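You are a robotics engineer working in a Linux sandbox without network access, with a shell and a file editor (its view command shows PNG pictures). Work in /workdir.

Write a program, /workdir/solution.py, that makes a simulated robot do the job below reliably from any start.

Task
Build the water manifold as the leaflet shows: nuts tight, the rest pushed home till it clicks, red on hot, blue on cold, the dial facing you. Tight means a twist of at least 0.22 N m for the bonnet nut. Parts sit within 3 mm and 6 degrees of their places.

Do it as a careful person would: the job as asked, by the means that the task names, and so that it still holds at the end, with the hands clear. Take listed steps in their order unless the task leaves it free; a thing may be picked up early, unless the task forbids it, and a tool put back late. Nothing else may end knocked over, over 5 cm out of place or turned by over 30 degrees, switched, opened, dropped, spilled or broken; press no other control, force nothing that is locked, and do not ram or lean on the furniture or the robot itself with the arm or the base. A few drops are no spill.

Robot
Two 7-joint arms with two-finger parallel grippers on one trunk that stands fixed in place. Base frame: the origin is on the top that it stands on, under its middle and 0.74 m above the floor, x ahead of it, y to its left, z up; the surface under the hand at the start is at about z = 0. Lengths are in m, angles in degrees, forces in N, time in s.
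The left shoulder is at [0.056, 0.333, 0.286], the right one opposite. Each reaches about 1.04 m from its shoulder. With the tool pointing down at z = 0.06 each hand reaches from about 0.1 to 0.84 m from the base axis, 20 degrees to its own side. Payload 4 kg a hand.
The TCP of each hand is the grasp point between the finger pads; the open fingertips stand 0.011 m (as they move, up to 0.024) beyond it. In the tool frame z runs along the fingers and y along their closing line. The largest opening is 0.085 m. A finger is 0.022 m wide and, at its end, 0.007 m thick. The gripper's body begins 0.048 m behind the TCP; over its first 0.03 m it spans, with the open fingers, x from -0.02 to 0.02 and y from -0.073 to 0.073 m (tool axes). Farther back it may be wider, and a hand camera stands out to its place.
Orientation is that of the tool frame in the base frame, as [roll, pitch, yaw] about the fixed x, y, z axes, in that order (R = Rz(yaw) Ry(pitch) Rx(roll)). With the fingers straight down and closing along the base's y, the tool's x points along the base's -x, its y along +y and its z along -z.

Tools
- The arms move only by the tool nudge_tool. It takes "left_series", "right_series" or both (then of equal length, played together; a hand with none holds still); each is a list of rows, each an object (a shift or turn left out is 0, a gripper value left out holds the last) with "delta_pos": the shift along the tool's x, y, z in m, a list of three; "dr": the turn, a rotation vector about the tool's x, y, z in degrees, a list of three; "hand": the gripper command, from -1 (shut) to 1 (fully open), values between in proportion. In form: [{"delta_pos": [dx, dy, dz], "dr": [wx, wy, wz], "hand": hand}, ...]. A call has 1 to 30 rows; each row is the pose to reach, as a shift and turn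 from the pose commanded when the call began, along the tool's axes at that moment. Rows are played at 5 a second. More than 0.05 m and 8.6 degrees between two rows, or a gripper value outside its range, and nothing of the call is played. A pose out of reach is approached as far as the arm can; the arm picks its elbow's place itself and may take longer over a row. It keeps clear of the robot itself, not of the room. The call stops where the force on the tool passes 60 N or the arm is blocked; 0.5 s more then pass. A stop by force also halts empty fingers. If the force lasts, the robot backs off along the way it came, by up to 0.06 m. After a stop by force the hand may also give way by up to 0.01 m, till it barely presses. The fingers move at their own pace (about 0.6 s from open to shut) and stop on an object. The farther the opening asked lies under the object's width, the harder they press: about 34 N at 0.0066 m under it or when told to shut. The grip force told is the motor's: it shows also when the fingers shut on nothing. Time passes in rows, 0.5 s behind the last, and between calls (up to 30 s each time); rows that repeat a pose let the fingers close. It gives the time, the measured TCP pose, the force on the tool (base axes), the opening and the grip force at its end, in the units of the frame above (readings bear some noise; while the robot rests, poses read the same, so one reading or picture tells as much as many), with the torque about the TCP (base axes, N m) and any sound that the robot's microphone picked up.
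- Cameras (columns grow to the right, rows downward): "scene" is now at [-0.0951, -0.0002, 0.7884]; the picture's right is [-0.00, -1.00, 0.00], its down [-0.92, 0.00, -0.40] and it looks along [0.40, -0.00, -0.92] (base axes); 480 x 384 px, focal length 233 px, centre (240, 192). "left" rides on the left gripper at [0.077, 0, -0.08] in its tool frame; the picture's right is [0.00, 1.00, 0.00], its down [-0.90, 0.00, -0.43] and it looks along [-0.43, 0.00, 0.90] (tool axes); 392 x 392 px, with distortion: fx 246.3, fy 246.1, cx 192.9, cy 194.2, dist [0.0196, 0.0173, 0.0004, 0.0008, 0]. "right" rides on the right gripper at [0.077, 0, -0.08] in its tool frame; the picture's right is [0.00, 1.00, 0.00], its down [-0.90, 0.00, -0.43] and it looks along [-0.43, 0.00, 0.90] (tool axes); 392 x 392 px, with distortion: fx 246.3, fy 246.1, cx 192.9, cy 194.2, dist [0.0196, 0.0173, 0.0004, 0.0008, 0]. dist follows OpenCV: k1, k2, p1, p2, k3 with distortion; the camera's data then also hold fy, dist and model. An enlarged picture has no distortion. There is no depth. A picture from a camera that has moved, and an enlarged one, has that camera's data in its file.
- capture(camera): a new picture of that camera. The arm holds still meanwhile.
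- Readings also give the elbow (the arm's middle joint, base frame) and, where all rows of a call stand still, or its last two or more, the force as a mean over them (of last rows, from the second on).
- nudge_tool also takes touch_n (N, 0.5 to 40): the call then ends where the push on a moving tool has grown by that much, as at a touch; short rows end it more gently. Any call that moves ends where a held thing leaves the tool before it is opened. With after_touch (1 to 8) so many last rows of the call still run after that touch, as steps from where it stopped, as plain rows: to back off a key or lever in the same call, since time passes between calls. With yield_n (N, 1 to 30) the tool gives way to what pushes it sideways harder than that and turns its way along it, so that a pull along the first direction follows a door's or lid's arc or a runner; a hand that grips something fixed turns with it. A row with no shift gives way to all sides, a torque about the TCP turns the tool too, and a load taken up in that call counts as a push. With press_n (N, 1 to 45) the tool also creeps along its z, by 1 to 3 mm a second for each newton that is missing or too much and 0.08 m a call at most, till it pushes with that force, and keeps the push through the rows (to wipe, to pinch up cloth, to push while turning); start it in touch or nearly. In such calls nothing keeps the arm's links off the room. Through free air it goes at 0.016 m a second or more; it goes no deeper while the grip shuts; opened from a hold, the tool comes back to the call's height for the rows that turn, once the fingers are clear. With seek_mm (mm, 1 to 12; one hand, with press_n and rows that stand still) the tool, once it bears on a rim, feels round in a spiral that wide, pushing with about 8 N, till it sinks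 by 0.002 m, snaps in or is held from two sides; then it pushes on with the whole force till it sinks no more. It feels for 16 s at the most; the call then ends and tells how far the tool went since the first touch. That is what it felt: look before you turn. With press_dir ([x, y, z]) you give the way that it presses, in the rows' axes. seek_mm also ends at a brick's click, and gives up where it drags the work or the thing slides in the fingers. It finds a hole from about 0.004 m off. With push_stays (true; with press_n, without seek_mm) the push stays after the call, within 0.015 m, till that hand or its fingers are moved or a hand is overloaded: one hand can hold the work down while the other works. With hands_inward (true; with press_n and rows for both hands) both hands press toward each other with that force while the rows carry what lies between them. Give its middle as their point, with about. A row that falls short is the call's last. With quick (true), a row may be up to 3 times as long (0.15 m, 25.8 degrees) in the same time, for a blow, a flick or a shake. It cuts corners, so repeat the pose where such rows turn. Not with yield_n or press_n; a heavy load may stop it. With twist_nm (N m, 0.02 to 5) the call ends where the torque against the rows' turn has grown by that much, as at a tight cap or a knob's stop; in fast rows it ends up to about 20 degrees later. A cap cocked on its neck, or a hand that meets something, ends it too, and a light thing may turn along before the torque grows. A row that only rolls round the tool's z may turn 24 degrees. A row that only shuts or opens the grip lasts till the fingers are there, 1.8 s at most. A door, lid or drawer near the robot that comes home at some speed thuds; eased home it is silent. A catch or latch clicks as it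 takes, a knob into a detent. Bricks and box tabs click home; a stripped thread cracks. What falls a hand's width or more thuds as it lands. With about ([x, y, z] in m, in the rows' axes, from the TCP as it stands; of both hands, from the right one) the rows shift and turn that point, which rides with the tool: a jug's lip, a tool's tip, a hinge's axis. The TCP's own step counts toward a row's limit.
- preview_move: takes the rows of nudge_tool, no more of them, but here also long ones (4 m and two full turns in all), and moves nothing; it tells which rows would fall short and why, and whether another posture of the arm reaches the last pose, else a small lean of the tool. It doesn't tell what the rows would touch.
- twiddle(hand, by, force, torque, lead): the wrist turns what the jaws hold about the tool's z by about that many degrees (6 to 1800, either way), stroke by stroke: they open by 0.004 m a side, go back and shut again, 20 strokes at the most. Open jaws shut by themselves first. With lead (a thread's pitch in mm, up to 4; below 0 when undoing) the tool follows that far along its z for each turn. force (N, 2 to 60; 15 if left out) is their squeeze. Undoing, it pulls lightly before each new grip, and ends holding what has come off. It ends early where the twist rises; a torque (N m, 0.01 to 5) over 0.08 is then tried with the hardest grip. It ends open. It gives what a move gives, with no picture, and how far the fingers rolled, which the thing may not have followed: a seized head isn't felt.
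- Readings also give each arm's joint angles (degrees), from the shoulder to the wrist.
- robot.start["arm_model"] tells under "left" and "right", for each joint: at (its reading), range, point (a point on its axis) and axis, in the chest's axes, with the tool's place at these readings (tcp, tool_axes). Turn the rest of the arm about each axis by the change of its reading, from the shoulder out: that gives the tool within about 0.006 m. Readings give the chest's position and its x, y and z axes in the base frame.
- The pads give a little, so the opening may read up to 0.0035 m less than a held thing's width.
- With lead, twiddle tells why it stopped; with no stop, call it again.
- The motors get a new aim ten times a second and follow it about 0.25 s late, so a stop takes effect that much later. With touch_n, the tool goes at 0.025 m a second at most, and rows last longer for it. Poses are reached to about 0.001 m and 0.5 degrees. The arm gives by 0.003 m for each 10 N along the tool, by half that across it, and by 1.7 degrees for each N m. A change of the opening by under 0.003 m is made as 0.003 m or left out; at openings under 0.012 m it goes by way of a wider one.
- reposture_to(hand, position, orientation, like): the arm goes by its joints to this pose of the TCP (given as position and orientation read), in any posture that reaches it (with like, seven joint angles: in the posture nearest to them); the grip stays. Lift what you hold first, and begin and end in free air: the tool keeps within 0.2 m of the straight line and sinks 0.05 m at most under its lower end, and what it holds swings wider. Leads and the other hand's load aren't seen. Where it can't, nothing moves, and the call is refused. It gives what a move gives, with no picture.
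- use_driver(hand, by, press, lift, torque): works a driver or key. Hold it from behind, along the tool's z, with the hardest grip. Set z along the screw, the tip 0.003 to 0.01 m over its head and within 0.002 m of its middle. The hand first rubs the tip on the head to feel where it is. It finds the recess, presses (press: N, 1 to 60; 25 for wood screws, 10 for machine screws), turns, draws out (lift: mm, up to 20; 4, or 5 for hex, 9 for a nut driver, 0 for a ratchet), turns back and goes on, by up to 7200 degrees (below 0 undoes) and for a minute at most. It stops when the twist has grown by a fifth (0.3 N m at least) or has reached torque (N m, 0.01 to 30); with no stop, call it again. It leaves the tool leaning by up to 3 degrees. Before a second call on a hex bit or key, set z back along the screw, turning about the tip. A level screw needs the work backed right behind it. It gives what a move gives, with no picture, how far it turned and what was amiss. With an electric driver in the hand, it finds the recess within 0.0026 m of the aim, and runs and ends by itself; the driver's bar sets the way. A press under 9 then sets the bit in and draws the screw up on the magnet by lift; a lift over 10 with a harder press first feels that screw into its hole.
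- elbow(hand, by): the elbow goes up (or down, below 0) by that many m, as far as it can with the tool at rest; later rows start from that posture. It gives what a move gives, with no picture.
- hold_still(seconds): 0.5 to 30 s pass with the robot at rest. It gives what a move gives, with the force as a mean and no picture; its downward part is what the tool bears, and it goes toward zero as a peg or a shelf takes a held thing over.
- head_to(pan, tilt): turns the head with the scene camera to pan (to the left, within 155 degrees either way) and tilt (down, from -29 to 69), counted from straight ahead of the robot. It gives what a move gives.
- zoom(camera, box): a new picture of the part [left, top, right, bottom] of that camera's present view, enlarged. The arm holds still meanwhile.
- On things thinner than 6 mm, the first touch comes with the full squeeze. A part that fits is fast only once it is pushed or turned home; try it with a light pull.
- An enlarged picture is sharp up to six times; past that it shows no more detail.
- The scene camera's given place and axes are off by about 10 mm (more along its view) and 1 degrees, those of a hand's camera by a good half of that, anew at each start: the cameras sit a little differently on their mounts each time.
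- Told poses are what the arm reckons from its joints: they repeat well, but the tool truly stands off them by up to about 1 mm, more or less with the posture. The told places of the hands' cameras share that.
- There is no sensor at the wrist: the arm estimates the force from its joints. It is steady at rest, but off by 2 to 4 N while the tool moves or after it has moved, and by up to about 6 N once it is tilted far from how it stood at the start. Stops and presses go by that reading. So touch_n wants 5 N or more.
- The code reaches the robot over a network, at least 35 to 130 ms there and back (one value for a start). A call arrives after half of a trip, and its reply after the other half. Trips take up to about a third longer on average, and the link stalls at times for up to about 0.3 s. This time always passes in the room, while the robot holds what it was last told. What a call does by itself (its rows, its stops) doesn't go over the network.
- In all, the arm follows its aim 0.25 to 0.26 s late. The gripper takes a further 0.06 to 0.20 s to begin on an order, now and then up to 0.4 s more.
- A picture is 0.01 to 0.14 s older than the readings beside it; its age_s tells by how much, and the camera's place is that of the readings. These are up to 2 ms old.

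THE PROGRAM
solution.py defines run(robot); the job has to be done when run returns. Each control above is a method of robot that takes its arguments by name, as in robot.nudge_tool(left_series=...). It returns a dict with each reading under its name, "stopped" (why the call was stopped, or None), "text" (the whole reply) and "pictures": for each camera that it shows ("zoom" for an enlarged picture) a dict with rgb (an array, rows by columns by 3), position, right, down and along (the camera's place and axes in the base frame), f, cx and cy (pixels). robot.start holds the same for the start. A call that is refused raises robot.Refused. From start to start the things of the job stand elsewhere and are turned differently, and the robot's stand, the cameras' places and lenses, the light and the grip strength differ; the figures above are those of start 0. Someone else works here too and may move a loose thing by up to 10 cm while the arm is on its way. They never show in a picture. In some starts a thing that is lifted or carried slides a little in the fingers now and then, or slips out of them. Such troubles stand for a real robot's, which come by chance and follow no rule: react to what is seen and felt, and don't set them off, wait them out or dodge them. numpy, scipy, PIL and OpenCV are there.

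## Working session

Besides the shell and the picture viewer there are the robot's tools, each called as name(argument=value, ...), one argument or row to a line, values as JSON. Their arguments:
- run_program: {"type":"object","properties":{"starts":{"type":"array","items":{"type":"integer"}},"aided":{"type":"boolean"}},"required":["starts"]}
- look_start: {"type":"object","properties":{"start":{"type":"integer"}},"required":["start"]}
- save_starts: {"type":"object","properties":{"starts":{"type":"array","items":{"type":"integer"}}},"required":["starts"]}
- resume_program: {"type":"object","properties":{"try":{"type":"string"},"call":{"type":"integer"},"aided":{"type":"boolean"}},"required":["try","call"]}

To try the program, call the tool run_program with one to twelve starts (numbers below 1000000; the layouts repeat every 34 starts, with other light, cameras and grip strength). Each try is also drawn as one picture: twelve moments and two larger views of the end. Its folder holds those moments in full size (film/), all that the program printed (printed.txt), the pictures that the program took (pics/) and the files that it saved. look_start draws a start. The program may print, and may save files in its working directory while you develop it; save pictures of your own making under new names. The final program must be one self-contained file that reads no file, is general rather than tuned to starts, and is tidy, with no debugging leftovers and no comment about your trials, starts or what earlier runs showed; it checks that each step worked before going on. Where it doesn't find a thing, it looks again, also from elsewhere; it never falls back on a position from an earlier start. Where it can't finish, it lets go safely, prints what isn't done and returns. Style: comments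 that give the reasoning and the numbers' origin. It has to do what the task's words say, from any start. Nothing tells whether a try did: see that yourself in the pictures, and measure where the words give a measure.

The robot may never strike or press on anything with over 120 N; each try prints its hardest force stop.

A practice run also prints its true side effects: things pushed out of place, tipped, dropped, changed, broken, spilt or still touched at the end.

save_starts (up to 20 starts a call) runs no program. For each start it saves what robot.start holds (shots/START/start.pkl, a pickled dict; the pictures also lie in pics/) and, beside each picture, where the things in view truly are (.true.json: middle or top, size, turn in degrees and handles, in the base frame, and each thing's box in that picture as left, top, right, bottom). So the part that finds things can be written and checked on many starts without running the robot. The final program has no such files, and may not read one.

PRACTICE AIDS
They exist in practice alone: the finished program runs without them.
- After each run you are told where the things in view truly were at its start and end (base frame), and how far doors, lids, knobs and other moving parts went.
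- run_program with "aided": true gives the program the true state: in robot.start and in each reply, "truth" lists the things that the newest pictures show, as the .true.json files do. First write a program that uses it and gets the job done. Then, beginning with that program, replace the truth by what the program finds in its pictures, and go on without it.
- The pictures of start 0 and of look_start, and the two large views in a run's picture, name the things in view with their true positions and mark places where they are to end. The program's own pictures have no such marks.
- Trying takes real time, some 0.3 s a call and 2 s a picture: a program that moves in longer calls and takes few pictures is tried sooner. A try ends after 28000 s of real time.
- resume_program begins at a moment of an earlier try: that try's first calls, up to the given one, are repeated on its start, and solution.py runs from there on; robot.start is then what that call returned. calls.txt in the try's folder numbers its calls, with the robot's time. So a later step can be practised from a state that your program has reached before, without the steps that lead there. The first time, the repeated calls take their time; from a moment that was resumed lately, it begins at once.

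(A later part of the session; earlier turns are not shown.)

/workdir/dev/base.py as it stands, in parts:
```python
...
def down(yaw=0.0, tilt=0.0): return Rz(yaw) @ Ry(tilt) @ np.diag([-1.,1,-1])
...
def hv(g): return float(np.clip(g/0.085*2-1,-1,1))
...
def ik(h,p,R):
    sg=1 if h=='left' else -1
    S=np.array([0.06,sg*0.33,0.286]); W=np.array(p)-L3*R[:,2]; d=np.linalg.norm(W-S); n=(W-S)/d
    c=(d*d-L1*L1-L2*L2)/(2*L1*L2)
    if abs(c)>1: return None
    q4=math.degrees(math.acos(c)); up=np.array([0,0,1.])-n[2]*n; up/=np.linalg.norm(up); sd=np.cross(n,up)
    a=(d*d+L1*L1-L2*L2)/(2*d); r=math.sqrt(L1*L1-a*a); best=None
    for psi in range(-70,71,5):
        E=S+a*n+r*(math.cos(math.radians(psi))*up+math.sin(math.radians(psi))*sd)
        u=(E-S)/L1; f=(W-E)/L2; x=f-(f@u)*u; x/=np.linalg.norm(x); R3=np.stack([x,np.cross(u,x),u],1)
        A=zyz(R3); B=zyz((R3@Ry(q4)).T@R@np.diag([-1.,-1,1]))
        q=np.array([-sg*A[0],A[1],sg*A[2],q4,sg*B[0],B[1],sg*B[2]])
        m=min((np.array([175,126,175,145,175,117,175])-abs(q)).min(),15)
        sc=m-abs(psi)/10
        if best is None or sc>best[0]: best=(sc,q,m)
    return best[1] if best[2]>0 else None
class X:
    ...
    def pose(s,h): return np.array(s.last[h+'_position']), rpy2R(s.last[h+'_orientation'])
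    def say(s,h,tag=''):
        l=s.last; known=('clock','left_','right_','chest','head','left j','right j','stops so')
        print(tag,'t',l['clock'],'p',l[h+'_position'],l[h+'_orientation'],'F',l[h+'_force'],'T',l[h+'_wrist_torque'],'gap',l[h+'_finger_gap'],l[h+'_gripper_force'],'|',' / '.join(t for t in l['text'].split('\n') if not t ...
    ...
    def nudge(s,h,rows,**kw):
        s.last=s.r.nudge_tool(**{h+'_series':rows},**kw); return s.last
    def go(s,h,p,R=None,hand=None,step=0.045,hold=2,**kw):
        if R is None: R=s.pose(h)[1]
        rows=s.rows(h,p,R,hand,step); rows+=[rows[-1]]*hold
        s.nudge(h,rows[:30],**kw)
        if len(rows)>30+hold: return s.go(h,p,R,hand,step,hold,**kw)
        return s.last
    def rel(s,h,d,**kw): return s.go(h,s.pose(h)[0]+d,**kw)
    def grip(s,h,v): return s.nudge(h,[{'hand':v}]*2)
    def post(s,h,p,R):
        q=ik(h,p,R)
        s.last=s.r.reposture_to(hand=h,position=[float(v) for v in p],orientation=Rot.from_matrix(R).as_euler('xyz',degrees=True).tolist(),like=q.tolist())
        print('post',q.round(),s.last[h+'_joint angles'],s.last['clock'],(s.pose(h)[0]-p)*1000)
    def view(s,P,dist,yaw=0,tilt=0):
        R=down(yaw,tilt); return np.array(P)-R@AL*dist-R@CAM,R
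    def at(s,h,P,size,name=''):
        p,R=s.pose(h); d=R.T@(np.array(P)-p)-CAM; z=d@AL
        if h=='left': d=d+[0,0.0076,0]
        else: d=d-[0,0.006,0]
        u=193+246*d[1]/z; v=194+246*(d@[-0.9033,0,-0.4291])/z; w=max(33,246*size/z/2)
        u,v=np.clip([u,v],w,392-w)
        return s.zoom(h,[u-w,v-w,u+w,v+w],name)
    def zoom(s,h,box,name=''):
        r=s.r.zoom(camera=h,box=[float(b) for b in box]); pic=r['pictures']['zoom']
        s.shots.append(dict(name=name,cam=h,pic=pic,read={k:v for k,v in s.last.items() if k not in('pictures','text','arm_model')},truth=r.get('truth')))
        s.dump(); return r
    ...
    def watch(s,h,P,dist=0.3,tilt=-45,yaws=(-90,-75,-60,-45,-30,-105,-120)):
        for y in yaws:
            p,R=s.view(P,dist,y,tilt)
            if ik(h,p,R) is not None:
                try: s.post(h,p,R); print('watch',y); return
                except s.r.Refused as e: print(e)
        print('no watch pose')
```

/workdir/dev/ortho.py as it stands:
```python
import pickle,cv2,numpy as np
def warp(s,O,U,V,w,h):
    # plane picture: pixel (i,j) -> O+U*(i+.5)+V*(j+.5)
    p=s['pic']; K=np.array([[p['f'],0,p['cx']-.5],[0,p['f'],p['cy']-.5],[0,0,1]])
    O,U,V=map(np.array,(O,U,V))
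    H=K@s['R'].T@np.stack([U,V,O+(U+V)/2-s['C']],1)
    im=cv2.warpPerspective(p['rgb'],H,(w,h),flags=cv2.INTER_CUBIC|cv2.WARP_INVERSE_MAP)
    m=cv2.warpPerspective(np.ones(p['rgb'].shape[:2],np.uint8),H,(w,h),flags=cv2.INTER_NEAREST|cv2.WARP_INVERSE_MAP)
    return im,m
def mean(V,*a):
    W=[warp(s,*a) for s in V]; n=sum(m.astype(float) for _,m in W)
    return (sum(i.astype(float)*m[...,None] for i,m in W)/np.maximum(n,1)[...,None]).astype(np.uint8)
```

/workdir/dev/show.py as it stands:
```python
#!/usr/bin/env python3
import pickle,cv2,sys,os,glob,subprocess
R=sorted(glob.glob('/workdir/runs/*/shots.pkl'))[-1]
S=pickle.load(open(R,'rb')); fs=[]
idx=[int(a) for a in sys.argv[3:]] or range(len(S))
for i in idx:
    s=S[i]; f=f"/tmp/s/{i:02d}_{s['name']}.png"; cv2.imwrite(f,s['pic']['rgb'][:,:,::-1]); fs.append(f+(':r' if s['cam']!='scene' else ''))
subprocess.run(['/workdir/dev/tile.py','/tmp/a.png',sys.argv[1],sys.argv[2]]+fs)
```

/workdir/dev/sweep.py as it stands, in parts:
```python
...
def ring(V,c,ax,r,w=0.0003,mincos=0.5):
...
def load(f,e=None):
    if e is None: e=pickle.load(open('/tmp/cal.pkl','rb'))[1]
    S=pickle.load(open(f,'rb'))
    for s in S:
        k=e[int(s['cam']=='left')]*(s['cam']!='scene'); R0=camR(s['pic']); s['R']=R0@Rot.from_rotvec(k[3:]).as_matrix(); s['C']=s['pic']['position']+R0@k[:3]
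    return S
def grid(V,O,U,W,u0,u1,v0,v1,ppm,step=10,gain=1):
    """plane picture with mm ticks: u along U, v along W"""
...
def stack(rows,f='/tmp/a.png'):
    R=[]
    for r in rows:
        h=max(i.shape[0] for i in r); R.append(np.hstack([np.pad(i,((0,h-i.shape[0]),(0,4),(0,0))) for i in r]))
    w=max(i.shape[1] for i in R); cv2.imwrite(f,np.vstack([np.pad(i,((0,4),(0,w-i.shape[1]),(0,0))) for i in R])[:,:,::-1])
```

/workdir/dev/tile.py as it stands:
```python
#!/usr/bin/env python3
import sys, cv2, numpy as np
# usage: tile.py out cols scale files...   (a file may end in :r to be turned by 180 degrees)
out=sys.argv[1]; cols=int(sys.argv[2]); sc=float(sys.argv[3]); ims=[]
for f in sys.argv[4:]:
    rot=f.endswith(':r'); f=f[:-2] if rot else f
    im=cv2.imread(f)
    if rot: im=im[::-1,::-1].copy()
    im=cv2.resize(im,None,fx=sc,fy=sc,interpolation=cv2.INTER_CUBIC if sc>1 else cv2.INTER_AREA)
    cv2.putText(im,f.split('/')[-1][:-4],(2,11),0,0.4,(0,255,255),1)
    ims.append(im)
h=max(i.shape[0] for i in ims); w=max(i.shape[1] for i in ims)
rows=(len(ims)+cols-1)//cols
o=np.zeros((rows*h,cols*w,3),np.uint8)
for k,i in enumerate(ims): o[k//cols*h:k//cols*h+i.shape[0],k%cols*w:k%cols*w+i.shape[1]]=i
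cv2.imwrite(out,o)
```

View /tmp/a.png

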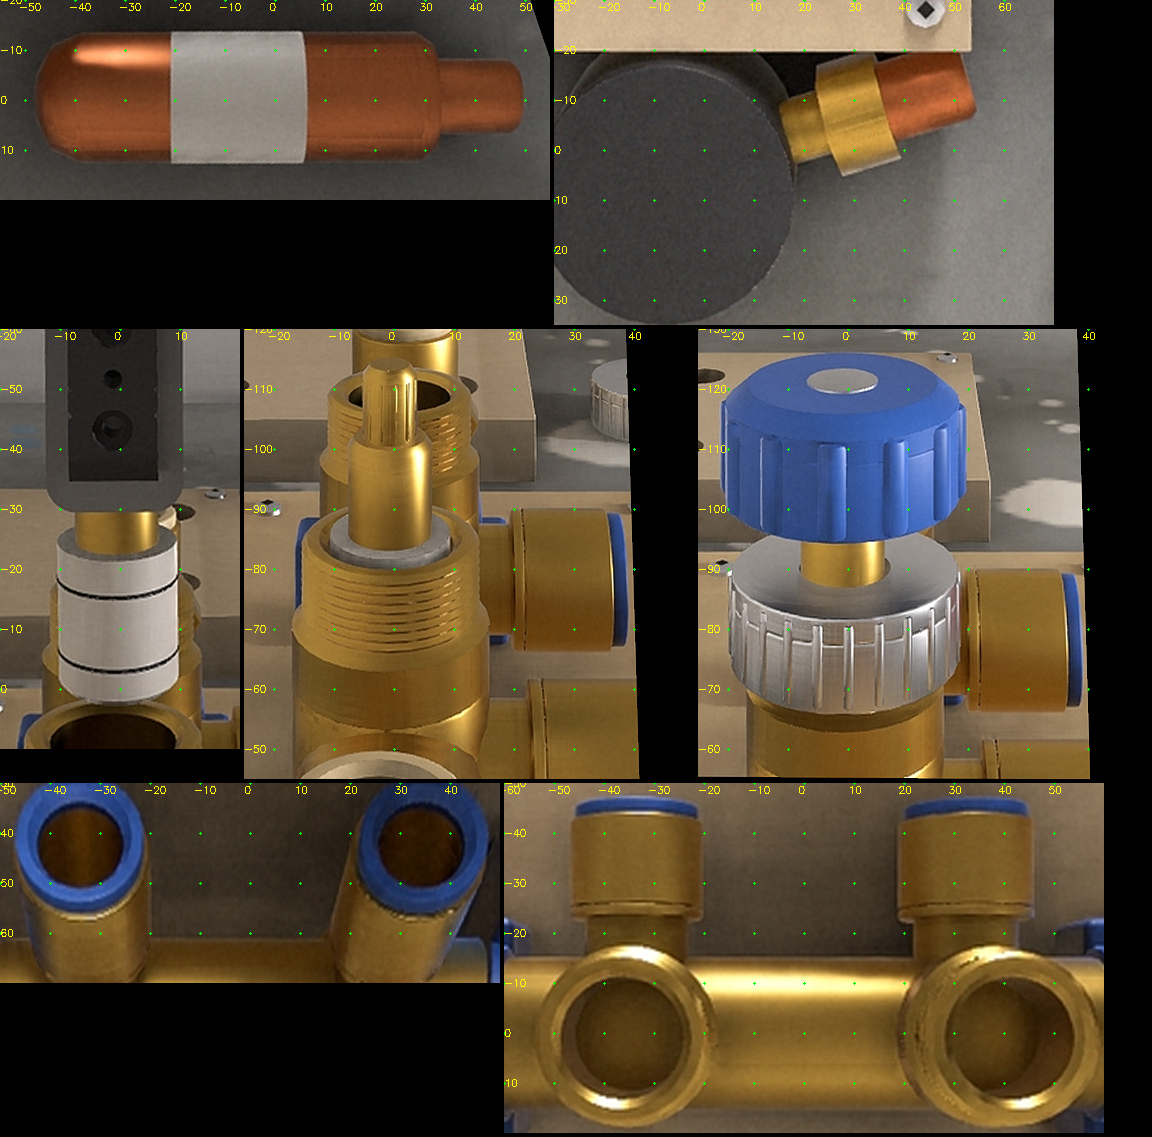

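```bash
cd /workdir; python3 - <<'EOF'
import sys; sys.path.insert(0,'/workdir/dev')
from sweep import *
S=load('runs/004_start0/shots.pkl'); V,e=pickle.load(open('/tmp/cal.pkl','rb'))
for y in (-0.0229,-0.0897,0.113,0.18):
    print(ring(S[:2]+V,np.array([0.329,y,0.046]),[-1,0,0],0.0085,mincos=0.2))
EOF
tail -1 runs/010_start0/calls.txt
cat dev/base.py > solution.py; cat >> solution.py <<'EOF'
def run(robot):
    x=X(robot); h='right'
    def tr(n): print([(t['centre'],t['yaw'],t['tilt']) for t in x.shots[-1]['truth'] if t['centre'][2]>0.03 and n in t['name']])
    P=np.array([0.328,-0.0897,0.046]); N=np.array([0.238,-0.201,0])
    x.post(h,N+[0.02,0,0.2],down(0)); x.go(h,N+[0,0,0.06],down(0),hand=hv(0.035))
    x.go(h,N+[0,0,0.031],down(0),touch_n=8); x.grip(h,-1); x.say(h,'grip')
    x.rel(h,[0,0,0.05]); x.go(h,P+[-0.06,0,0.035],down(0)); x.go(h,P+[-0.055,0,0.015],down(0)); x.say(h,'front')
    x.at(h,P,0.1,'held')
    x.go(h,P+[-0.01,0,0.015],down(0),step=0.005,touch_n=6,hold=0); x.say(h,'touch')
    for f in (8,12,16,20):
        x.nudge(h,[{}]*8,press_n=f,press_dir=[-1,0,0]); x.say(h,'press%d'%f)
    x.at('left',P+[-0.03,0,0.02],0.14,'side'); tr('stub')
    x.grip(h,hv(0.035)); x.rel(h,[0,0,0.03]); x.go(h,P+[-0.11,0,0.045],down(0),hand=-1); x.go(h,P+[-0.11,0,0.012],down(0))
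    x.go(h,P+[-0.06,0,0.012],down(0),step=0.005,touch_n=6,hold=0); x.say(h,'touch')
    for f in (20,26,32,38):
        x.nudge(h,[{}]*8,press_n=f,press_dir=[-1,0,0]); x.say(h,'press%d'%f)
    x.rel(h,[-0.03,0,0]); x.say(h); x.rel(h,[0,0,0.15]); x.at(h,P,0.14); tr('stub')
    # arrester
    A=np.array([0.462,-0.172,0.013]); a=np.array([np.cos(np.radians(106)),np.sin(np.radians(106)),0])
    R=down(106,45); p=A+a*0.012-R[:,2]*0.004+[0,0,0.007]
    print(R[:,2],R[:,0])
    R=down(106-180,-45) if R[2,0]<0 else R
    print(R[:,2],R[:,0],ik(h,p,R))
    R=down(106,30); print(ik(h,p,R))
EOF
```

```text
(array([330.41, -22.81,  45.6 ,   8.42]), np.float64(5.49), 5)
(array([330.37, -89.65,  45.69,   8.45]), np.float64(7.03), 5)
(array([330.79, 112.88,  45.58,   8.55]), np.float64(7.53), 3)
(array([330.83, 179.78,  45.57,   8.55]), np.float64(7.79), 3)
100 275.3 s zoom
```

resume_program(
  try="010_start0",
  call=100,
  aided=true,
)

```text
start 0: the program ran to its end; ended at 321 s after 26 calls; force stops 1, the hardest at 60 N; side effects: none; picture: runs/011_start0/film.png
truly, at the start (base frame, m): valve cartridge middle [0.256, 0.127, 0.026], turned -137.0 degrees; valve cartridge middle [0.224, 0.18, 0.026], turned -85.0 degrees; valve cartridge middle [0.221, -0.384, 0.026], turned -142.0 degrees; valve cartridge middle [0.443, 0.058, 0.026], turned -55.0 degrees; bonnet nut middle [0.141, 0.294, 0.008], turned 175.0 degrees; red pipe stub middle [0.238, -0.157, 0.016], turned -90.0 degrees; bonnet nut middle [0.316, 0.431, 0.008], turned -137.0 degrees; red valve wheel middle [0.488, -0.412, 0.01], turned 21.0 degrees; red pipe stub middle [0.238, 0.249, 0.016], turned -90.0 degrees; bonnet nut middle [0.297, -0.294, 0.008], turned 116.0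 degrees; blue valve wheel middle [0.476, 0.497, 0.01], turned -123.0 degrees; blue pipe stub middle [0.238, -0.201, 0.016], turned -90.0 degrees; bonnet nut middle [0.072, -0.241, 0.008], turned -100.0 degrees; blue valve wheel middle [0.284, -0.447, 0.01], turned -48.0 degrees; blue pipe stub middle [0.238, 0.293, 0.016], turned -90.0 degrees; hammer arrester middle [0.233, 0.429, 0.013], turned -47.0 degrees
truly, at the end (base frame, m): valve cartridge middle [0.375, -0.023, 0.088], turned -139.0 degrees; valve cartridge middle [0.224, 0.18, 0.026], turned -85.0 degrees; valve cartridge middle [0.221, -0.384, 0.026], turned -142.0 degrees; valve cartridge middle [0.443, 0.058, 0.026], turned -55.0 degrees; bonnet nut middle [0.141, 0.294, 0.008], turned 175.0 degrees; red pipe stub middle [0.238, -0.157, 0.016], turned -90.0 degrees; bonnet nut middle [0.316, 0.431, 0.008], turned -137.0 degrees; red valve wheel middle [0.488, -0.412, 0.01], turned 21.0 degrees; red pipe stub middle [0.238, 0.249, 0.016], turned -90.0 degrees; bonnet nut middle [0.375, -0.023, 0.082], turned 138.0 degrees; blue valve wheel middle [0.476, 0.497, 0.01], turned -123.0 degrees; blue pipe stub middle [0.238, -0.201, 0.016], turned -90.0 degrees; bonnet nut middle [0.072, -0.241, 0.008], turned -100.0 degrees; blue valve wheel middle [0.375, -0.023, 0.112], turned -3.0 degrees; blue pipe stub middle [0.238, 0.293, 0.016], turned -90.0 degrees; hammer arrester middle [0.233, 0.429, 0.013], turned -47.0 degrees
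post [139.   4. 109. 130.  -5.  51. 153.] [135.1, 10.0, 114.5, 131.7, -11.2, 52.9, 166.5] 283.6 [-0.5  0.3 -0.1]
grip t 287.9 p [0.2429, -0.2003, 0.0802] [-179.9, -0.5, -179.7] F [-0.1, 0.8, -1.4] T [-0.11, -0.09, 0.06] gap 0.0 26.9 | 
front t 292.3 p [0.2693, -0.0954, 0.0804] [-179.8, 0.0, 179.7] F [1.0, -1.4, -1.4] T [0.26, 0.13, 0.01] gap 0.0 26.9 | right hand out of reach, approached as far as the arm can: row 1 (row 1: joint 1 at its end (1 is at the shoulder); short by 0.021 m and 0.0 degrees)
touch t 295.1 p [0.318, -0.0893, 0.0613] [179.6, -0.1, 179.7] F [0.1, -1.1, -0.8] T [0.12, 0.06, 0.01] gap 0.0 27.4 | 
press8 t 297.3 p [0.3181, -0.0892, 0.0615] [179.6, -0.3, 179.9] F [-7.6, -1.1, 1.1] T [0.02, 0.25, -0.02] gap 0.0 27.3 | 
press12 t 299.5 p [0.3181, -0.0892, 0.0616] [179.6, -0.5, 180.0] F [-11.7, -1.4, 1.6] T [0.02, 0.27, -0.02] gap 0.0 27.4 | 
press16 t 301.7 p [0.3181, -0.0892, 0.0616] [179.6, -0.6, -179.9] F [-15.9, -1.6, 2.6] T [0.02, 0.28, -0.04] gap 0.0 27.1 | 
press20 t 303.9 p [0.3182, -0.0893, 0.0616] [179.7, -0.8, -179.8] F [-20.0, -1.7, 3.2] T [0.01, 0.29, -0.06] gap 0.0 27.3 | 
[]
touch t 309.9 p [0.2702, -0.0887, 0.0867] [179.2, 0.1, 179.5] F [0.3, -1.1, -1.8] T [0.07, 0.1, 0.1] gap 0.0 27.3 | right hand out of reach, approached as far as the arm can: row 2 (row 2: joint 1 at its end (1 is at the shoulder); short by 0.006 m and 1.0 degrees)
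press20 t 312.1 p [0.3161, -0.0891, 0.0866] [179.2, 0.0, 179.0] F [-0.3, -1.0, -1.4] T [-0.09, -0.04, 0.04] gap 0.0 27.5 | 
press26 t 314.3 p [0.3495, -0.09, 0.0869] [179.3, -0.8, 179.6] F [-24.6, -2.5, 4.6] T [-0.03, 0.06, 0.1] gap 0.0 27.6 | 
press32 t 316.5 p [0.3495, -0.09, 0.0871] [179.3, -1.5, 179.7] F [-31.0, -1.6, 5.1] T [-0.04, 0.06, 0.13] gap 0.0 27.0 | 
press38 t 318.7 p [0.3496, -0.0899, 0.0874] [179.4, -3.5, 179.4] F [-31.1, 2.4, 3.3] T [-0.04, 0.25, 0.11] gap 0.0 27.2 | 
 t 319.9 p [0.3494, -0.0895, 0.0858] [178.9, 0.3, 179.4] F [-1.4, 1.3, 1.0] T [0.07, 0.19, -0.08] gap 0.0 27.3 | 
[]
[ 0.1949 -0.6797 -0.7071] [ 0.1949 -0.6797  0.7071]
[ 0.1949 -0.6797 -0.7071] [ 0.1949 -0.6797  0.7071] [  48.5781   57.169     0.       92.9306   41.1201   64.964  -152.3789]
[  42.1008   49.1673   -0.      100.1421   35.4271   50.7689 -143.7204]
```

```bash
cd /workdir; head -8 runs/011*/printed.txt | cut -c1-200
```

```text
post [139.   4. 109. 130.  -5.  51. 153.] [135.1, 10.0, 114.5, 131.7, -11.2, 52.9, 166.5] 283.6 [-0.5  0.3 -0.1]
grip t 287.9 p [0.2429, -0.2003, 0.0802] [-179.9, -0.5, -179.7] F [-0.1, 0.8, -1.4] T [-0.11, -0.09, 0.06] gap 0.0 26.9 | 
front t 292.3 p [0.2693, -0.0954, 0.0804] [-179.8, 0.0, 179.7] F [1.0, -1.4, -1.4] T [0.26, 0.13, 0.01] gap 0.0 26.9 | right hand out of reach, approached as far as the arm can: row 1 (row 1: joint 1 
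touch t 295.1 p [0.318, -0.0893, 0.0613] [179.6, -0.1, 179.7] F [0.1, -1.1, -0.8] T [0.12, 0.06, 0.01] gap 0.0 27.4 | 
press8 t 297.3 p [0.3181, -0.0892, 0.0615] [179.6, -0.3, 179.9] F [-7.6, -1.1, 1.1] T [0.02, 0.25, -0.02] gap 0.0 27.3 | 
press12 t 299.5 p [0.3181, -0.0892, 0.0616] [179.6, -0.5, 180.0] F [-11.7, -1.4, 1.6] T [0.02, 0.27, -0.02] gap 0.0 27.4 | 
press16 t 301.7 p [0.3181, -0.0892, 0.0616] [179.6, -0.6, -179.9] F [-15.9, -1.6, 2.6] T [0.02, 0.28, -0.04] gap 0.0 27.1 | 
press20 t 303.9 p [0.3182, -0.0893, 0.0616] [179.7, -0.8, -179.8] F [-20.0, -1.7, 3.2] T [0.01, 0.29, -0.06] gap 0.0 27.3 | 
```

```bash
cd /workdir; tail -27 runs/011*/calls.txt | tr '\n' ';'; cat dev/base.py > solution.py; cat >> solution.py <<'EOF'
def run(robot):
    x=X(robot); h='right'
    old=x.nudge
    def nudge(h,rows,**kw):
        r=old(h,rows,**kw); x.say(h); print('   ',r[h+'_joint angles']); return r
    x.nudge=nudge
    P=np.array([0.328,-0.0897,0.046]); N=np.array([0.238,-0.201,0])
    x.go(h,N+[0,0,0.06],down(0),hand=hv(0.035))
    x.zoom('scene',[240,60,480,252])
    x.go(h,N+[0,0,0.031],down(0),touch_n=8)
    x.zoom('scene',[240,60,480,252])
    x.at('left',[0.15,-0.25,0.15],0.5)
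EOF
```

```text
100 275.3 s zoom;101 283.6 s reposture_to;102 285.8 s nudge_tool;103 286.6 s nudge_tool;104 287.9 s nudge_tool;105 289.3 s nudge_tool;106 291.5 s nudge_tool;107 292.3 s nudge_tool;108 292.4 s zoom;109 295.1 s nudge_tool;110 297.3 s nudge_tool;111 299.5 s nudge_tool;112 301.7 s nudge_tool;113 303.9 s nudge_tool;114 304.0 s zoom;115 305.8 s nudge_tool;116 306.9 s nudge_tool;117 308.0 s nudge_tool;118 308.9 s nudge_tool;119 309.9 s nudge_tool;120 312.1 s nudge_tool;121 314.3 s nudge_tool;122 316.5 s nudge_tool;123 318.7 s nudge_tool;124 319.9 s nudge_tool;125 320.8 s nudge_tool;126 320.9 s zoom;
```

resume_program(
  try="011_start0",
  call=101,
)

```text
start 0: the program ran to its end; ended at 287 s after 5 calls; force stops 0; side effects: none; picture: runs/012_start0/film.png
truly, at the start (base frame, m): valve cartridge middle [0.256, 0.127, 0.026], turned -137.0 degrees; valve cartridge middle [0.224, 0.18, 0.026], turned -85.0 degrees; valve cartridge middle [0.221, -0.384, 0.026], turned -142.0 degrees; valve cartridge middle [0.443, 0.058, 0.026], turned -55.0 degrees; bonnet nut middle [0.141, 0.294, 0.008], turned 175.0 degrees; red pipe stub middle [0.238, -0.157, 0.016], turned -90.0 degrees; bonnet nut middle [0.316, 0.431, 0.008], turned -137.0 degrees; red valve wheel middle [0.488, -0.412, 0.01], turned 21.0 degrees; red pipe stub middle [0.238, 0.249, 0.016], turned -90.0 degrees; bonnet nut middle [0.297, -0.294, 0.008], turned 116.0 degrees; blue valve wheel middle [0.476, 0.497, 0.01], turned -123.0 degrees; blue pipe stub middle [0.238, -0.201, 0.016], turned -90.0 degrees; bonnet nut middle [0.072, -0.241, 0.008], turned -100.0 degrees; blue valve wheel middle [0.284, -0.447, 0.01], turned -48.0 degrees; blue pipe stub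 middle [0.238, 0.293, 0.016], turned -90.0 degrees; hammer arrester middle [0.233, 0.429, 0.013], turned -47.0 degrees
truly, at the end (base frame, m): valve cartridge middle [0.375, -0.023, 0.088], turned -139.0 degrees; valve cartridge middle [0.224, 0.18, 0.026], turned -85.0 degrees; valve cartridge middle [0.221, -0.384, 0.026], turned -142.0 degrees; valve cartridge middle [0.443, 0.058, 0.026], turned -55.0 degrees; bonnet nut middle [0.141, 0.294, 0.008], turned 175.0 degrees; red pipe stub middle [0.238, -0.157, 0.016], turned -90.0 degrees; bonnet nut middle [0.316, 0.431, 0.008], turned -137.0 degrees; red valve wheel middle [0.488, -0.412, 0.01], turned 21.0 degrees; red pipe stub middle [0.238, 0.249, 0.016], turned -90.0 degrees; bonnet nut middle [0.375, -0.023, 0.082], turned 138.0 degrees; blue valve wheel middle [0.476, 0.497, 0.01], turned -123.0 degrees; blue pipe stub middle [0.238, -0.201, 0.016], turned -90.0 degrees; bonnet nut middle [0.072, -0.241, 0.008], turned -100.0 degrees; blue valve wheel middle [0.375, -0.023, 0.112], turned -3.0 degrees; blue pipe stub middle [0.238, 0.293, 0.016], turned -90.0 degrees; hammer arrester middle [0.233, 0.429, 0.013], turned -47.0 degrees
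 t 285.7 p [0.2422, -0.2, 0.0845] [180.0, -0.5, -179.7] F [1.8, -0.7, -1.6] T [0.23, 0.33, 0.08] gap 0.0347 0.0 | right hand out of reach, approached as far as the arm can: row 4 (row 4: joint 1, 4 at its end (1 is at the shoulder); short by 0.024 m and 0.0 degrees)
    [175.2, -21.2, 136.8, 144.8, 36.3, 24.1, 109.9]
 t 286.6 p [0.2431, -0.1998, 0.0807] [180.0, -0.5, -179.7] F [-0.3, 0.6, -1.4] T [-0.09, -0.13, 0.12] gap 0.0347 0.1 | right hand out of reach, approached as far as the arm can: row 1 (row 1: joint 1, 4 at its end (1 is at the shoulder); short by 0.023 m and 0.0 degrees)
    [175.0, -22.5, 136.1, 145.1, 40.0, 23.9, 106.0]
```

```bash
cd /workdir; dev/show.py 3 1
```

```text
(no output)
```

View /tmp/a.png

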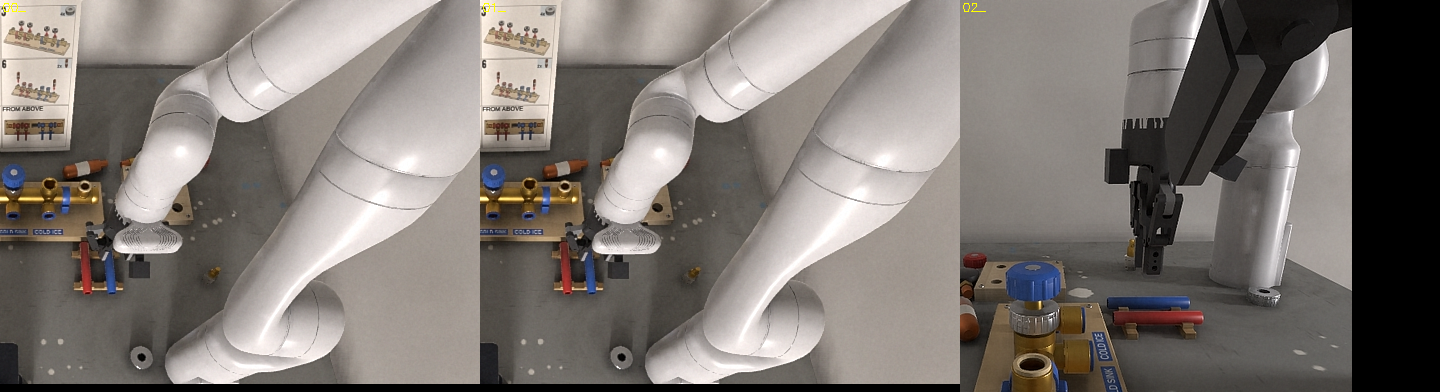

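```bash
cd /workdir; python3 - <<'EOF'
s=open('dev/base.py').read()
s=s.replace("        q=np.array([-sg*A[0]","        if abs(A[2])>90: A=np.array([(A[0]+360)%360-180,-A[1],(A[2]+360)%360-180])\n        q=np.array([-sg*A[0]")
open('dev/base.py','w').write(s)
EOF
cat dev/base.py > solution.py; cat >> solution.py <<'EOF'
def run(robot):
    x=X(robot); h='right'
    P=np.array([0.33,-0.13,0.2])
    x.post(h,P,down(0))
    x.watch('left',P+[0,0,0.09],dist=0.42,tilt=-64)
    x.at('left',P+[0,0,0.1],0.3,'side'); x.grip(h,hv(0.04)); x.at('left',P+[0,0,0.03],0.14,'side')
    x.go(h,P,down(-90),hand=1); x.at('left',P+[0,0,0.1],0.3,'front');  x.at('left',P+[0,0,0.03],0.16,'front')
    x.grip(h,hv(0.04)); x.at('left',P+[0,0,0.03],0.16,'front')
    x.grip(h,-1); x.at('left',P+[0,0,0.03],0.16,'front')
    x.at('left',[0.06,-0.33,0.17],0.45,'base'); x.at('left',[0.55,0.0,0.1],0.4,'leaf')
    x.post(h,[0.35,-0.45,0.3],down(-60))
    x.post('left',*x.view([0.55,0.05,0.08],0.45,-90,-45)); x.zoom('left',[0,0,392,392],'leaf')
    x.post('left',*x.view([0.0,0.0,0.15],0.5,200,-45)); x.zoom('left',[0,0,392,392],'mast')
    for p,y,t in (([0.06,-0.33,0.06],0,0),([0.1,-0.24,0.03],-90,0),([0.1,-0.24,0.03],-90,-20),([0.06,0,0.03],180,0),([0.12,0,0.03],180,0),([0.16,0,0.03],180,0)):
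        pass
EOF
```

```text
(no output)
```

run_program(
  starts=[0],
  aided=true,
)

```text
start 0: the program ran to its end; ended at 31 s after 19 calls; force stops 0; side effects: none; picture: runs/013_start0/film.png
truly, at the start (base frame, m): valve cartridge middle [0.256, 0.127, 0.026], turned -137.0 degrees; valve cartridge middle [0.224, 0.18, 0.026], turned -85.0 degrees; valve cartridge middle [0.221, -0.384, 0.026], turned -142.0 degrees; valve cartridge middle [0.443, 0.058, 0.026], turned -55.0 degrees; bonnet nut middle [0.141, 0.294, 0.008], turned 175.0 degrees; red pipe stub middle [0.238, -0.157, 0.016], turned -90.0 degrees; bonnet nut middle [0.316, 0.431, 0.008], turned -137.0 degrees; red valve wheel middle [0.488, -0.412, 0.01], turned 21.0 degrees; red pipe stub middle [0.238, 0.249, 0.016], turned -90.0 degrees; bonnet nut middle [0.297, -0.294, 0.008], turned 116.0 degrees; blue valve wheel middle [0.476, 0.497, 0.01], turned -123.0 degrees; blue pipe stub middle [0.238, -0.201, 0.016], turned -90.0 degrees; bonnet nut middle [0.072, -0.241, 0.008], turned -100.0 degrees; blue valve wheel middle [0.284, -0.447, 0.01], turned -48.0 degrees; blue pipe stub middle [0.238, 0.293, 0.016], turned -90.0 degrees; hammer arrester middle [0.233, 0.429, 0.013], turned -47.0 degrees
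truly, at the end (base frame, m): valve cartridge middle [0.256, 0.127, 0.026], turned -137.0 degrees; valve cartridge middle [0.224, 0.18, 0.026], turned -85.0 degrees; valve cartridge middle [0.221, -0.384, 0.026], turned -142.0 degrees; valve cartridge middle [0.443, 0.058, 0.026], turned -55.0 degrees; bonnet nut middle [0.141, 0.294, 0.008], turned 175.0 degrees; red pipe stub middle [0.238, -0.157, 0.016], turned -90.0 degrees; bonnet nut middle [0.316, 0.431, 0.008], turned -137.0 degrees; red valve wheel middle [0.488, -0.412, 0.01], turned 21.0 degrees; red pipe stub middle [0.238, 0.249, 0.016], turned -90.0 degrees; bonnet nut middle [0.297, -0.294, 0.008], turned 116.0 degrees; blue valve wheel middle [0.476, 0.497, 0.01], turned -123.0 degrees; blue pipe stub middle [0.238, -0.201, 0.016], turned -90.0 degrees; bonnet nut middle [0.072, -0.241, 0.008], turned -100.0 degrees; blue valve wheel middle [0.284, -0.447, 0.01], turned -48.0 degrees; blue pipe stub middle [0.238, 0.293, 0.016], turned -90.0 degrees; hammer arrester middle [0.233, 0.429, 0.013], turned -47.0 degrees
post [ 37.  12.  -0. 115.   0.  53. 143.] [34.1, 11.6, -2.8, 115.2, 0.8, 53.2, 142.7] 2.2 [-0.4 -0.2  0.1]
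post [-26.  12.   0. 126. -54.  87. -37.] [-27.7, 12.6, -1.6, 125.4, -53.6, 86.7, -37.0] 11.9 [0.     0.0641 0.4331]
watch -90
post [-22.   2.  -0. 106.   0.  72. 142.] [-8.4, 1.8, 15.0, 106.1, -0.5, 72.4, 143.5] 25.6 [ 0.1 -0.3  0.2]
post [-27.  41.  -0.  78. -39.  86. -51.] [-26.7, 41.3, 1.1, 78.2, -39.5, 86.6, -50.2] 28.5 [-0.1    -0.1513 -0.8682]
post [ -1.  32. -26.  82. -18. 102. -45.] [-0.7, 32.5, -26.4, 81.2, -17.1, 101.8, -44.6] 30.7 [-0.6446 -0.0474  0.1663]
```

```bash
cd /workdir; python3 - <<'EOF'
import sys,glob; sys.path.insert(0,'/workdir/dev')
from sweep import *
S=load(sorted(glob.glob('runs/*/shots.pkl'))[-1]); P=[0.33,-0.13,0.2]
r1=[grid([S[0]],P,[-1,0,0],[0,0,-1],-100,120,-230,40,1.8,20,1.5),grid([S[2]],P,[-1,0,0],[0,0,-1],-100,100,-230,40,1.8,20,1.5),grid([S[1]],P,[-1,0,0],[0,0,-1],-50,70,-90,40,3.6,10,2)]
r2=[grid([S[k]],P,[-1,0,0],[0,0,-1],-5,85,-100,30,3,10,2.5) for k in (3,4,5)]+[grid([S[6]],[0.06,-0.33,0],[-1,0,0],[0,0,-1],-100,100,-380,20,1,20)]
r3=[s['pic']['rgb'][::-1,::-1] for s in S[7:]]
stack([r1,r2,r3] if r3 else [r1,r2])
EOF
```

```text
(no output)
```

View /tmp/a.png

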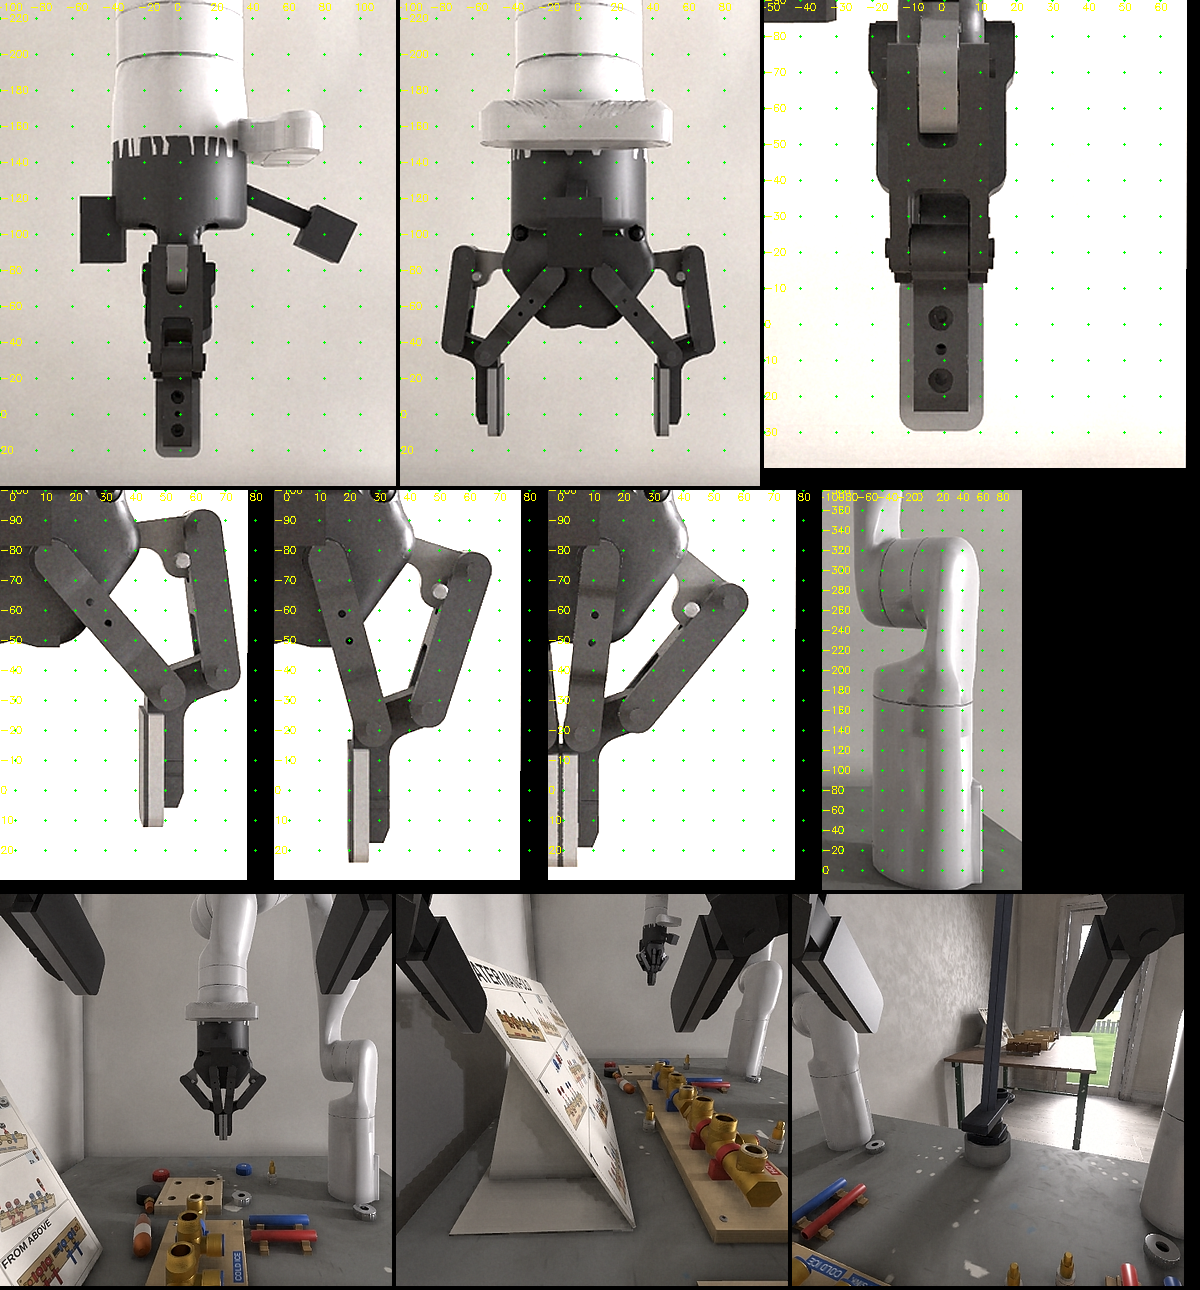

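```bash
cd /workdir; python3 - <<'EOF'
import sys,glob; sys.path.insert(0,'/workdir/dev')
from sweep import *
S=load('runs/013_start0/shots.pkl'); A=load('runs/005_start0/shots.pkl'); B=load('runs/004_start0/shots.pkl'); V,e=pickle.load(open('/tmp/cal.pkl','rb'))
O=np.array([0.37485,0.045,0])
r1=[grid([A[28]],O,[0,-1,0],[-1,0,0],-750,850,-450,600,0.5,100), grid([S[8]],O+[0,0.175,0],[-1,0,0],[0,0,-1],-400,50,-300,20,1.2,20,1.5)]
r2=[grid([B[11]],O+[0,0,0.02],[0,-1,0],[-1,0,0],290,440,-100,60,2.6,10),grid([B[10]],O+[0,0,0.012],[0,-1,0],[-1,0,0],165,285,70,200,3,10),grid([S[9]],[0,0,0],[0,-1,0],[0,0,-1],-100,100,-200,30,1.5,20,1.6)]
r3=[grid([v for v in V if v['cam']=='right'],O+[0,0,0.0],[0,-1,0],[-1,0,0],0,220,-160,-40,2.5,20)]+[grid([A[28]],O+[0,0,0.02],[0,-1,0],[-1,0,0],-460,460,-110,70,0.8,50)]
stack([r1,r2,r3])
EOF
```

```text
(no output)
```

View /tmp/a.png

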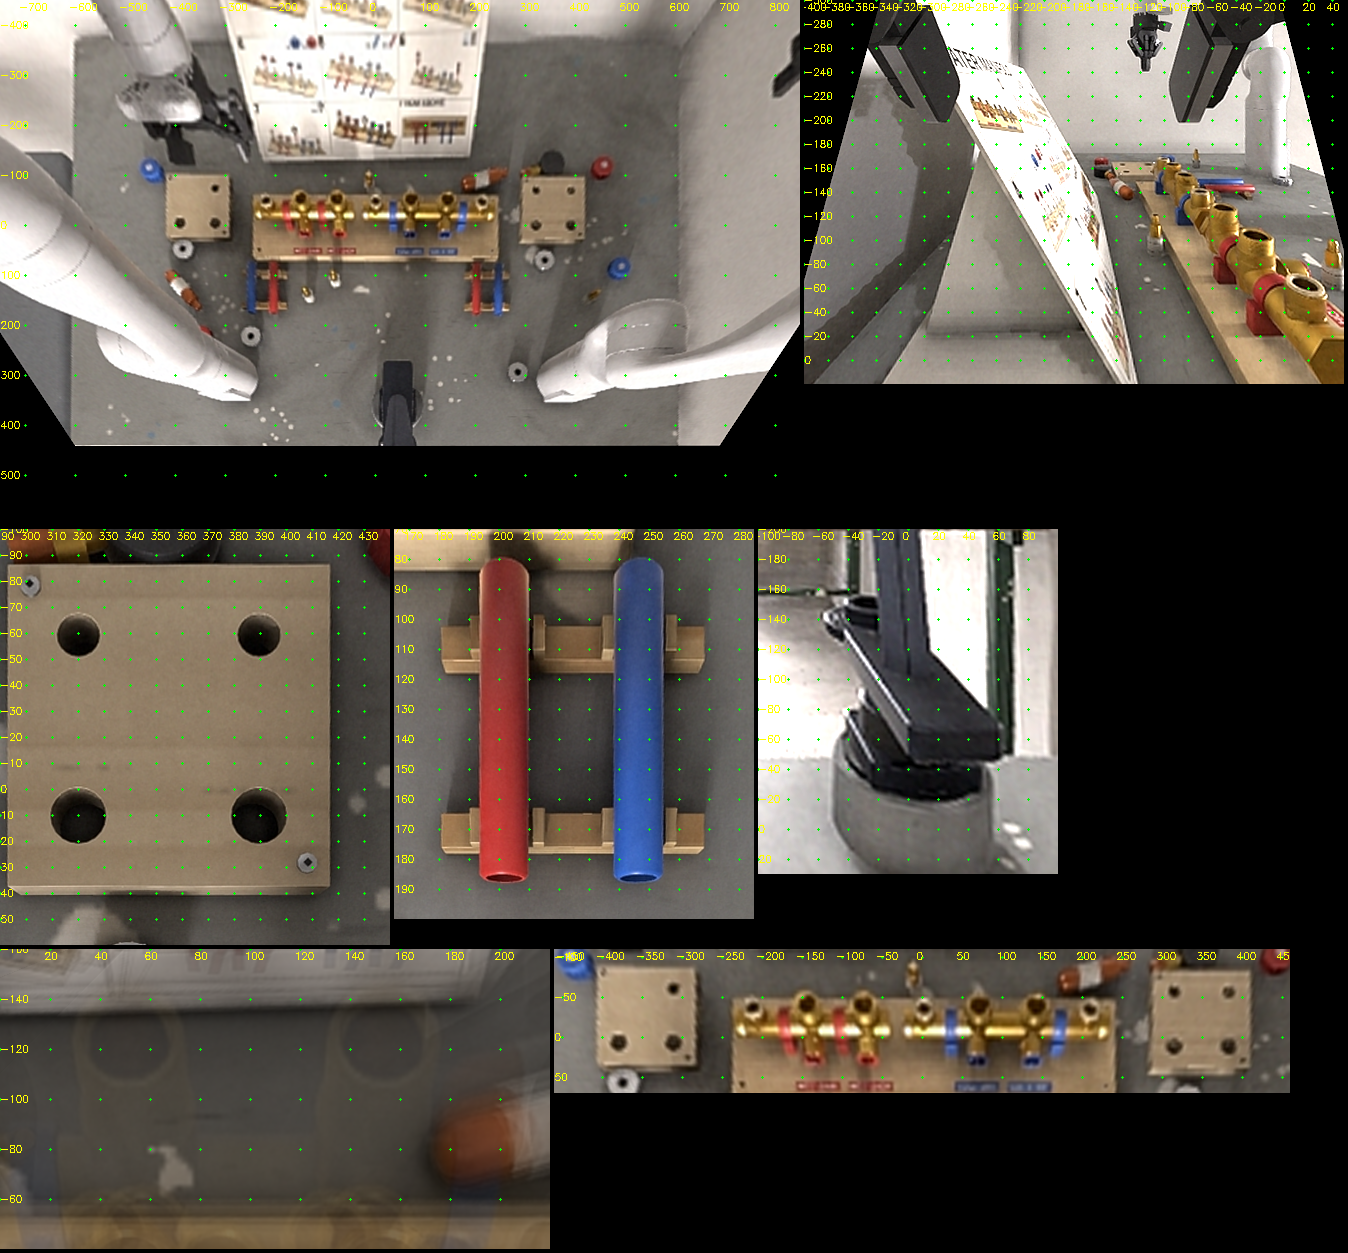

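```bash
cd /workdir; python3 - <<'EOF'
import sys,glob; sys.path.insert(0,'/workdir/dev')
from sweep import *
A=load('runs/005_start0/shots.pkl'); s=A[30]; p=s['pic']
def hit(u,v,z):
    d=s['R']@np.array([(u-p['cx'])/p['f'],(v-p['cy'])/p['f'],1]); return s['C']+d*(z-s['C'][2])/d[2]
for u,v in ((382,392),(500,490),(600,560)): print(hit(u/1.3,v/1.3,-0.74))
print(hit(233/1.3,204/1.3,0),hit(413/1.3,322/1.3,0))
EOF
cat dev/base.py > solution.py; cat >> solution.py <<'EOF'
def run(robot):
    x=X(robot); h='left'
    def tr(n): print([(t['centre'],t['yaw'],t['tilt']) for t in x.shots[-1]['truth'] if t['centre'][2]>0.03 and n in t['name']])
    P=np.array([0.3285,-0.0897,0.0456]); N=np.array([0.238,-0.201,0])
    x.post('right',[0.42,-0.42,0.3],down(-60))
    x.post(h,N+[0.0,0,0.2],down(0)); x.go(h,N+[0,0,0.06],down(0),hand=hv(0.035))
    x.go(h,N+[0,0,0.031],down(0),touch_n=8); x.grip(h,-1); x.say(h,'grip')
    if x.last[h+'_finger_gap']<0.01: return
    x.rel(h,[0,0,0.05]); x.go(h,P+[-0.06,0,0.035],down(0)); x.go(h,P+[-0.055,0,0.015],down(0)); x.say(h,'front')
    x.at(h,P,0.1,'held')
    x.go(h,P+[-0.01,0,0.015],down(0),step=0.005,touch_n=6,hold=0); x.say(h,'touch')
    for f in (10,15,20):
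        x.nudge(h,[{}]*6,press_n=f,press_dir=[-1,0,0]); x.say(h,'press%d'%f)
    x.at(h,P,0.1,'held'); tr('stub'); e=x.pose(h)[0][0]-0.05
    x.grip(h,hv(0.035)); x.say(h); x.go(h,[e+0.05,P[1],0.09],down(0)); x.go(h,[e-0.025,P[1],0.09],down(0),hand=-1); x.go(h,[e-0.025,P[1],0.058],down(0))
    x.go(h,[e,P[1],0.058],down(0),step=0.005,touch_n=6,hold=0); x.say(h,'touch')
    for f in (20,25,30,35):
        x.nudge(h,[{}]*6,press_n=f,press_dir=[-1,0,0]); x.say(h,'press%d'%f)
        if 'heard' in x.last['text']: break
    x.rel(h,[-0.03,0,0]); x.say(h); x.rel(h,[0,0,0.15]); x.at(h,P,0.14); tr('stub')
    x.post(h,[0.38,0.2,0.3],down(60))
    h='right'
    A=np.array([0.462,-0.1715,0.013]); a=np.array([np.cos(np.radians(106)),np.sin(np.radians(106)),0])
    R=down(106,30); z=R[:,2]; p=A+a*0.01-z*0.02+[0,0,0.004]
    R0=down(106,0)
EOF
```

```text
[-0.0984 -0.595  -0.74  ]
[-0.6558 -0.5825 -0.74  ]
[-0.9976 -0.6122 -0.74  ]
[ 0.7272 -0.5654  0.    ] [-0.0694 -0.5649  0.    ]
```

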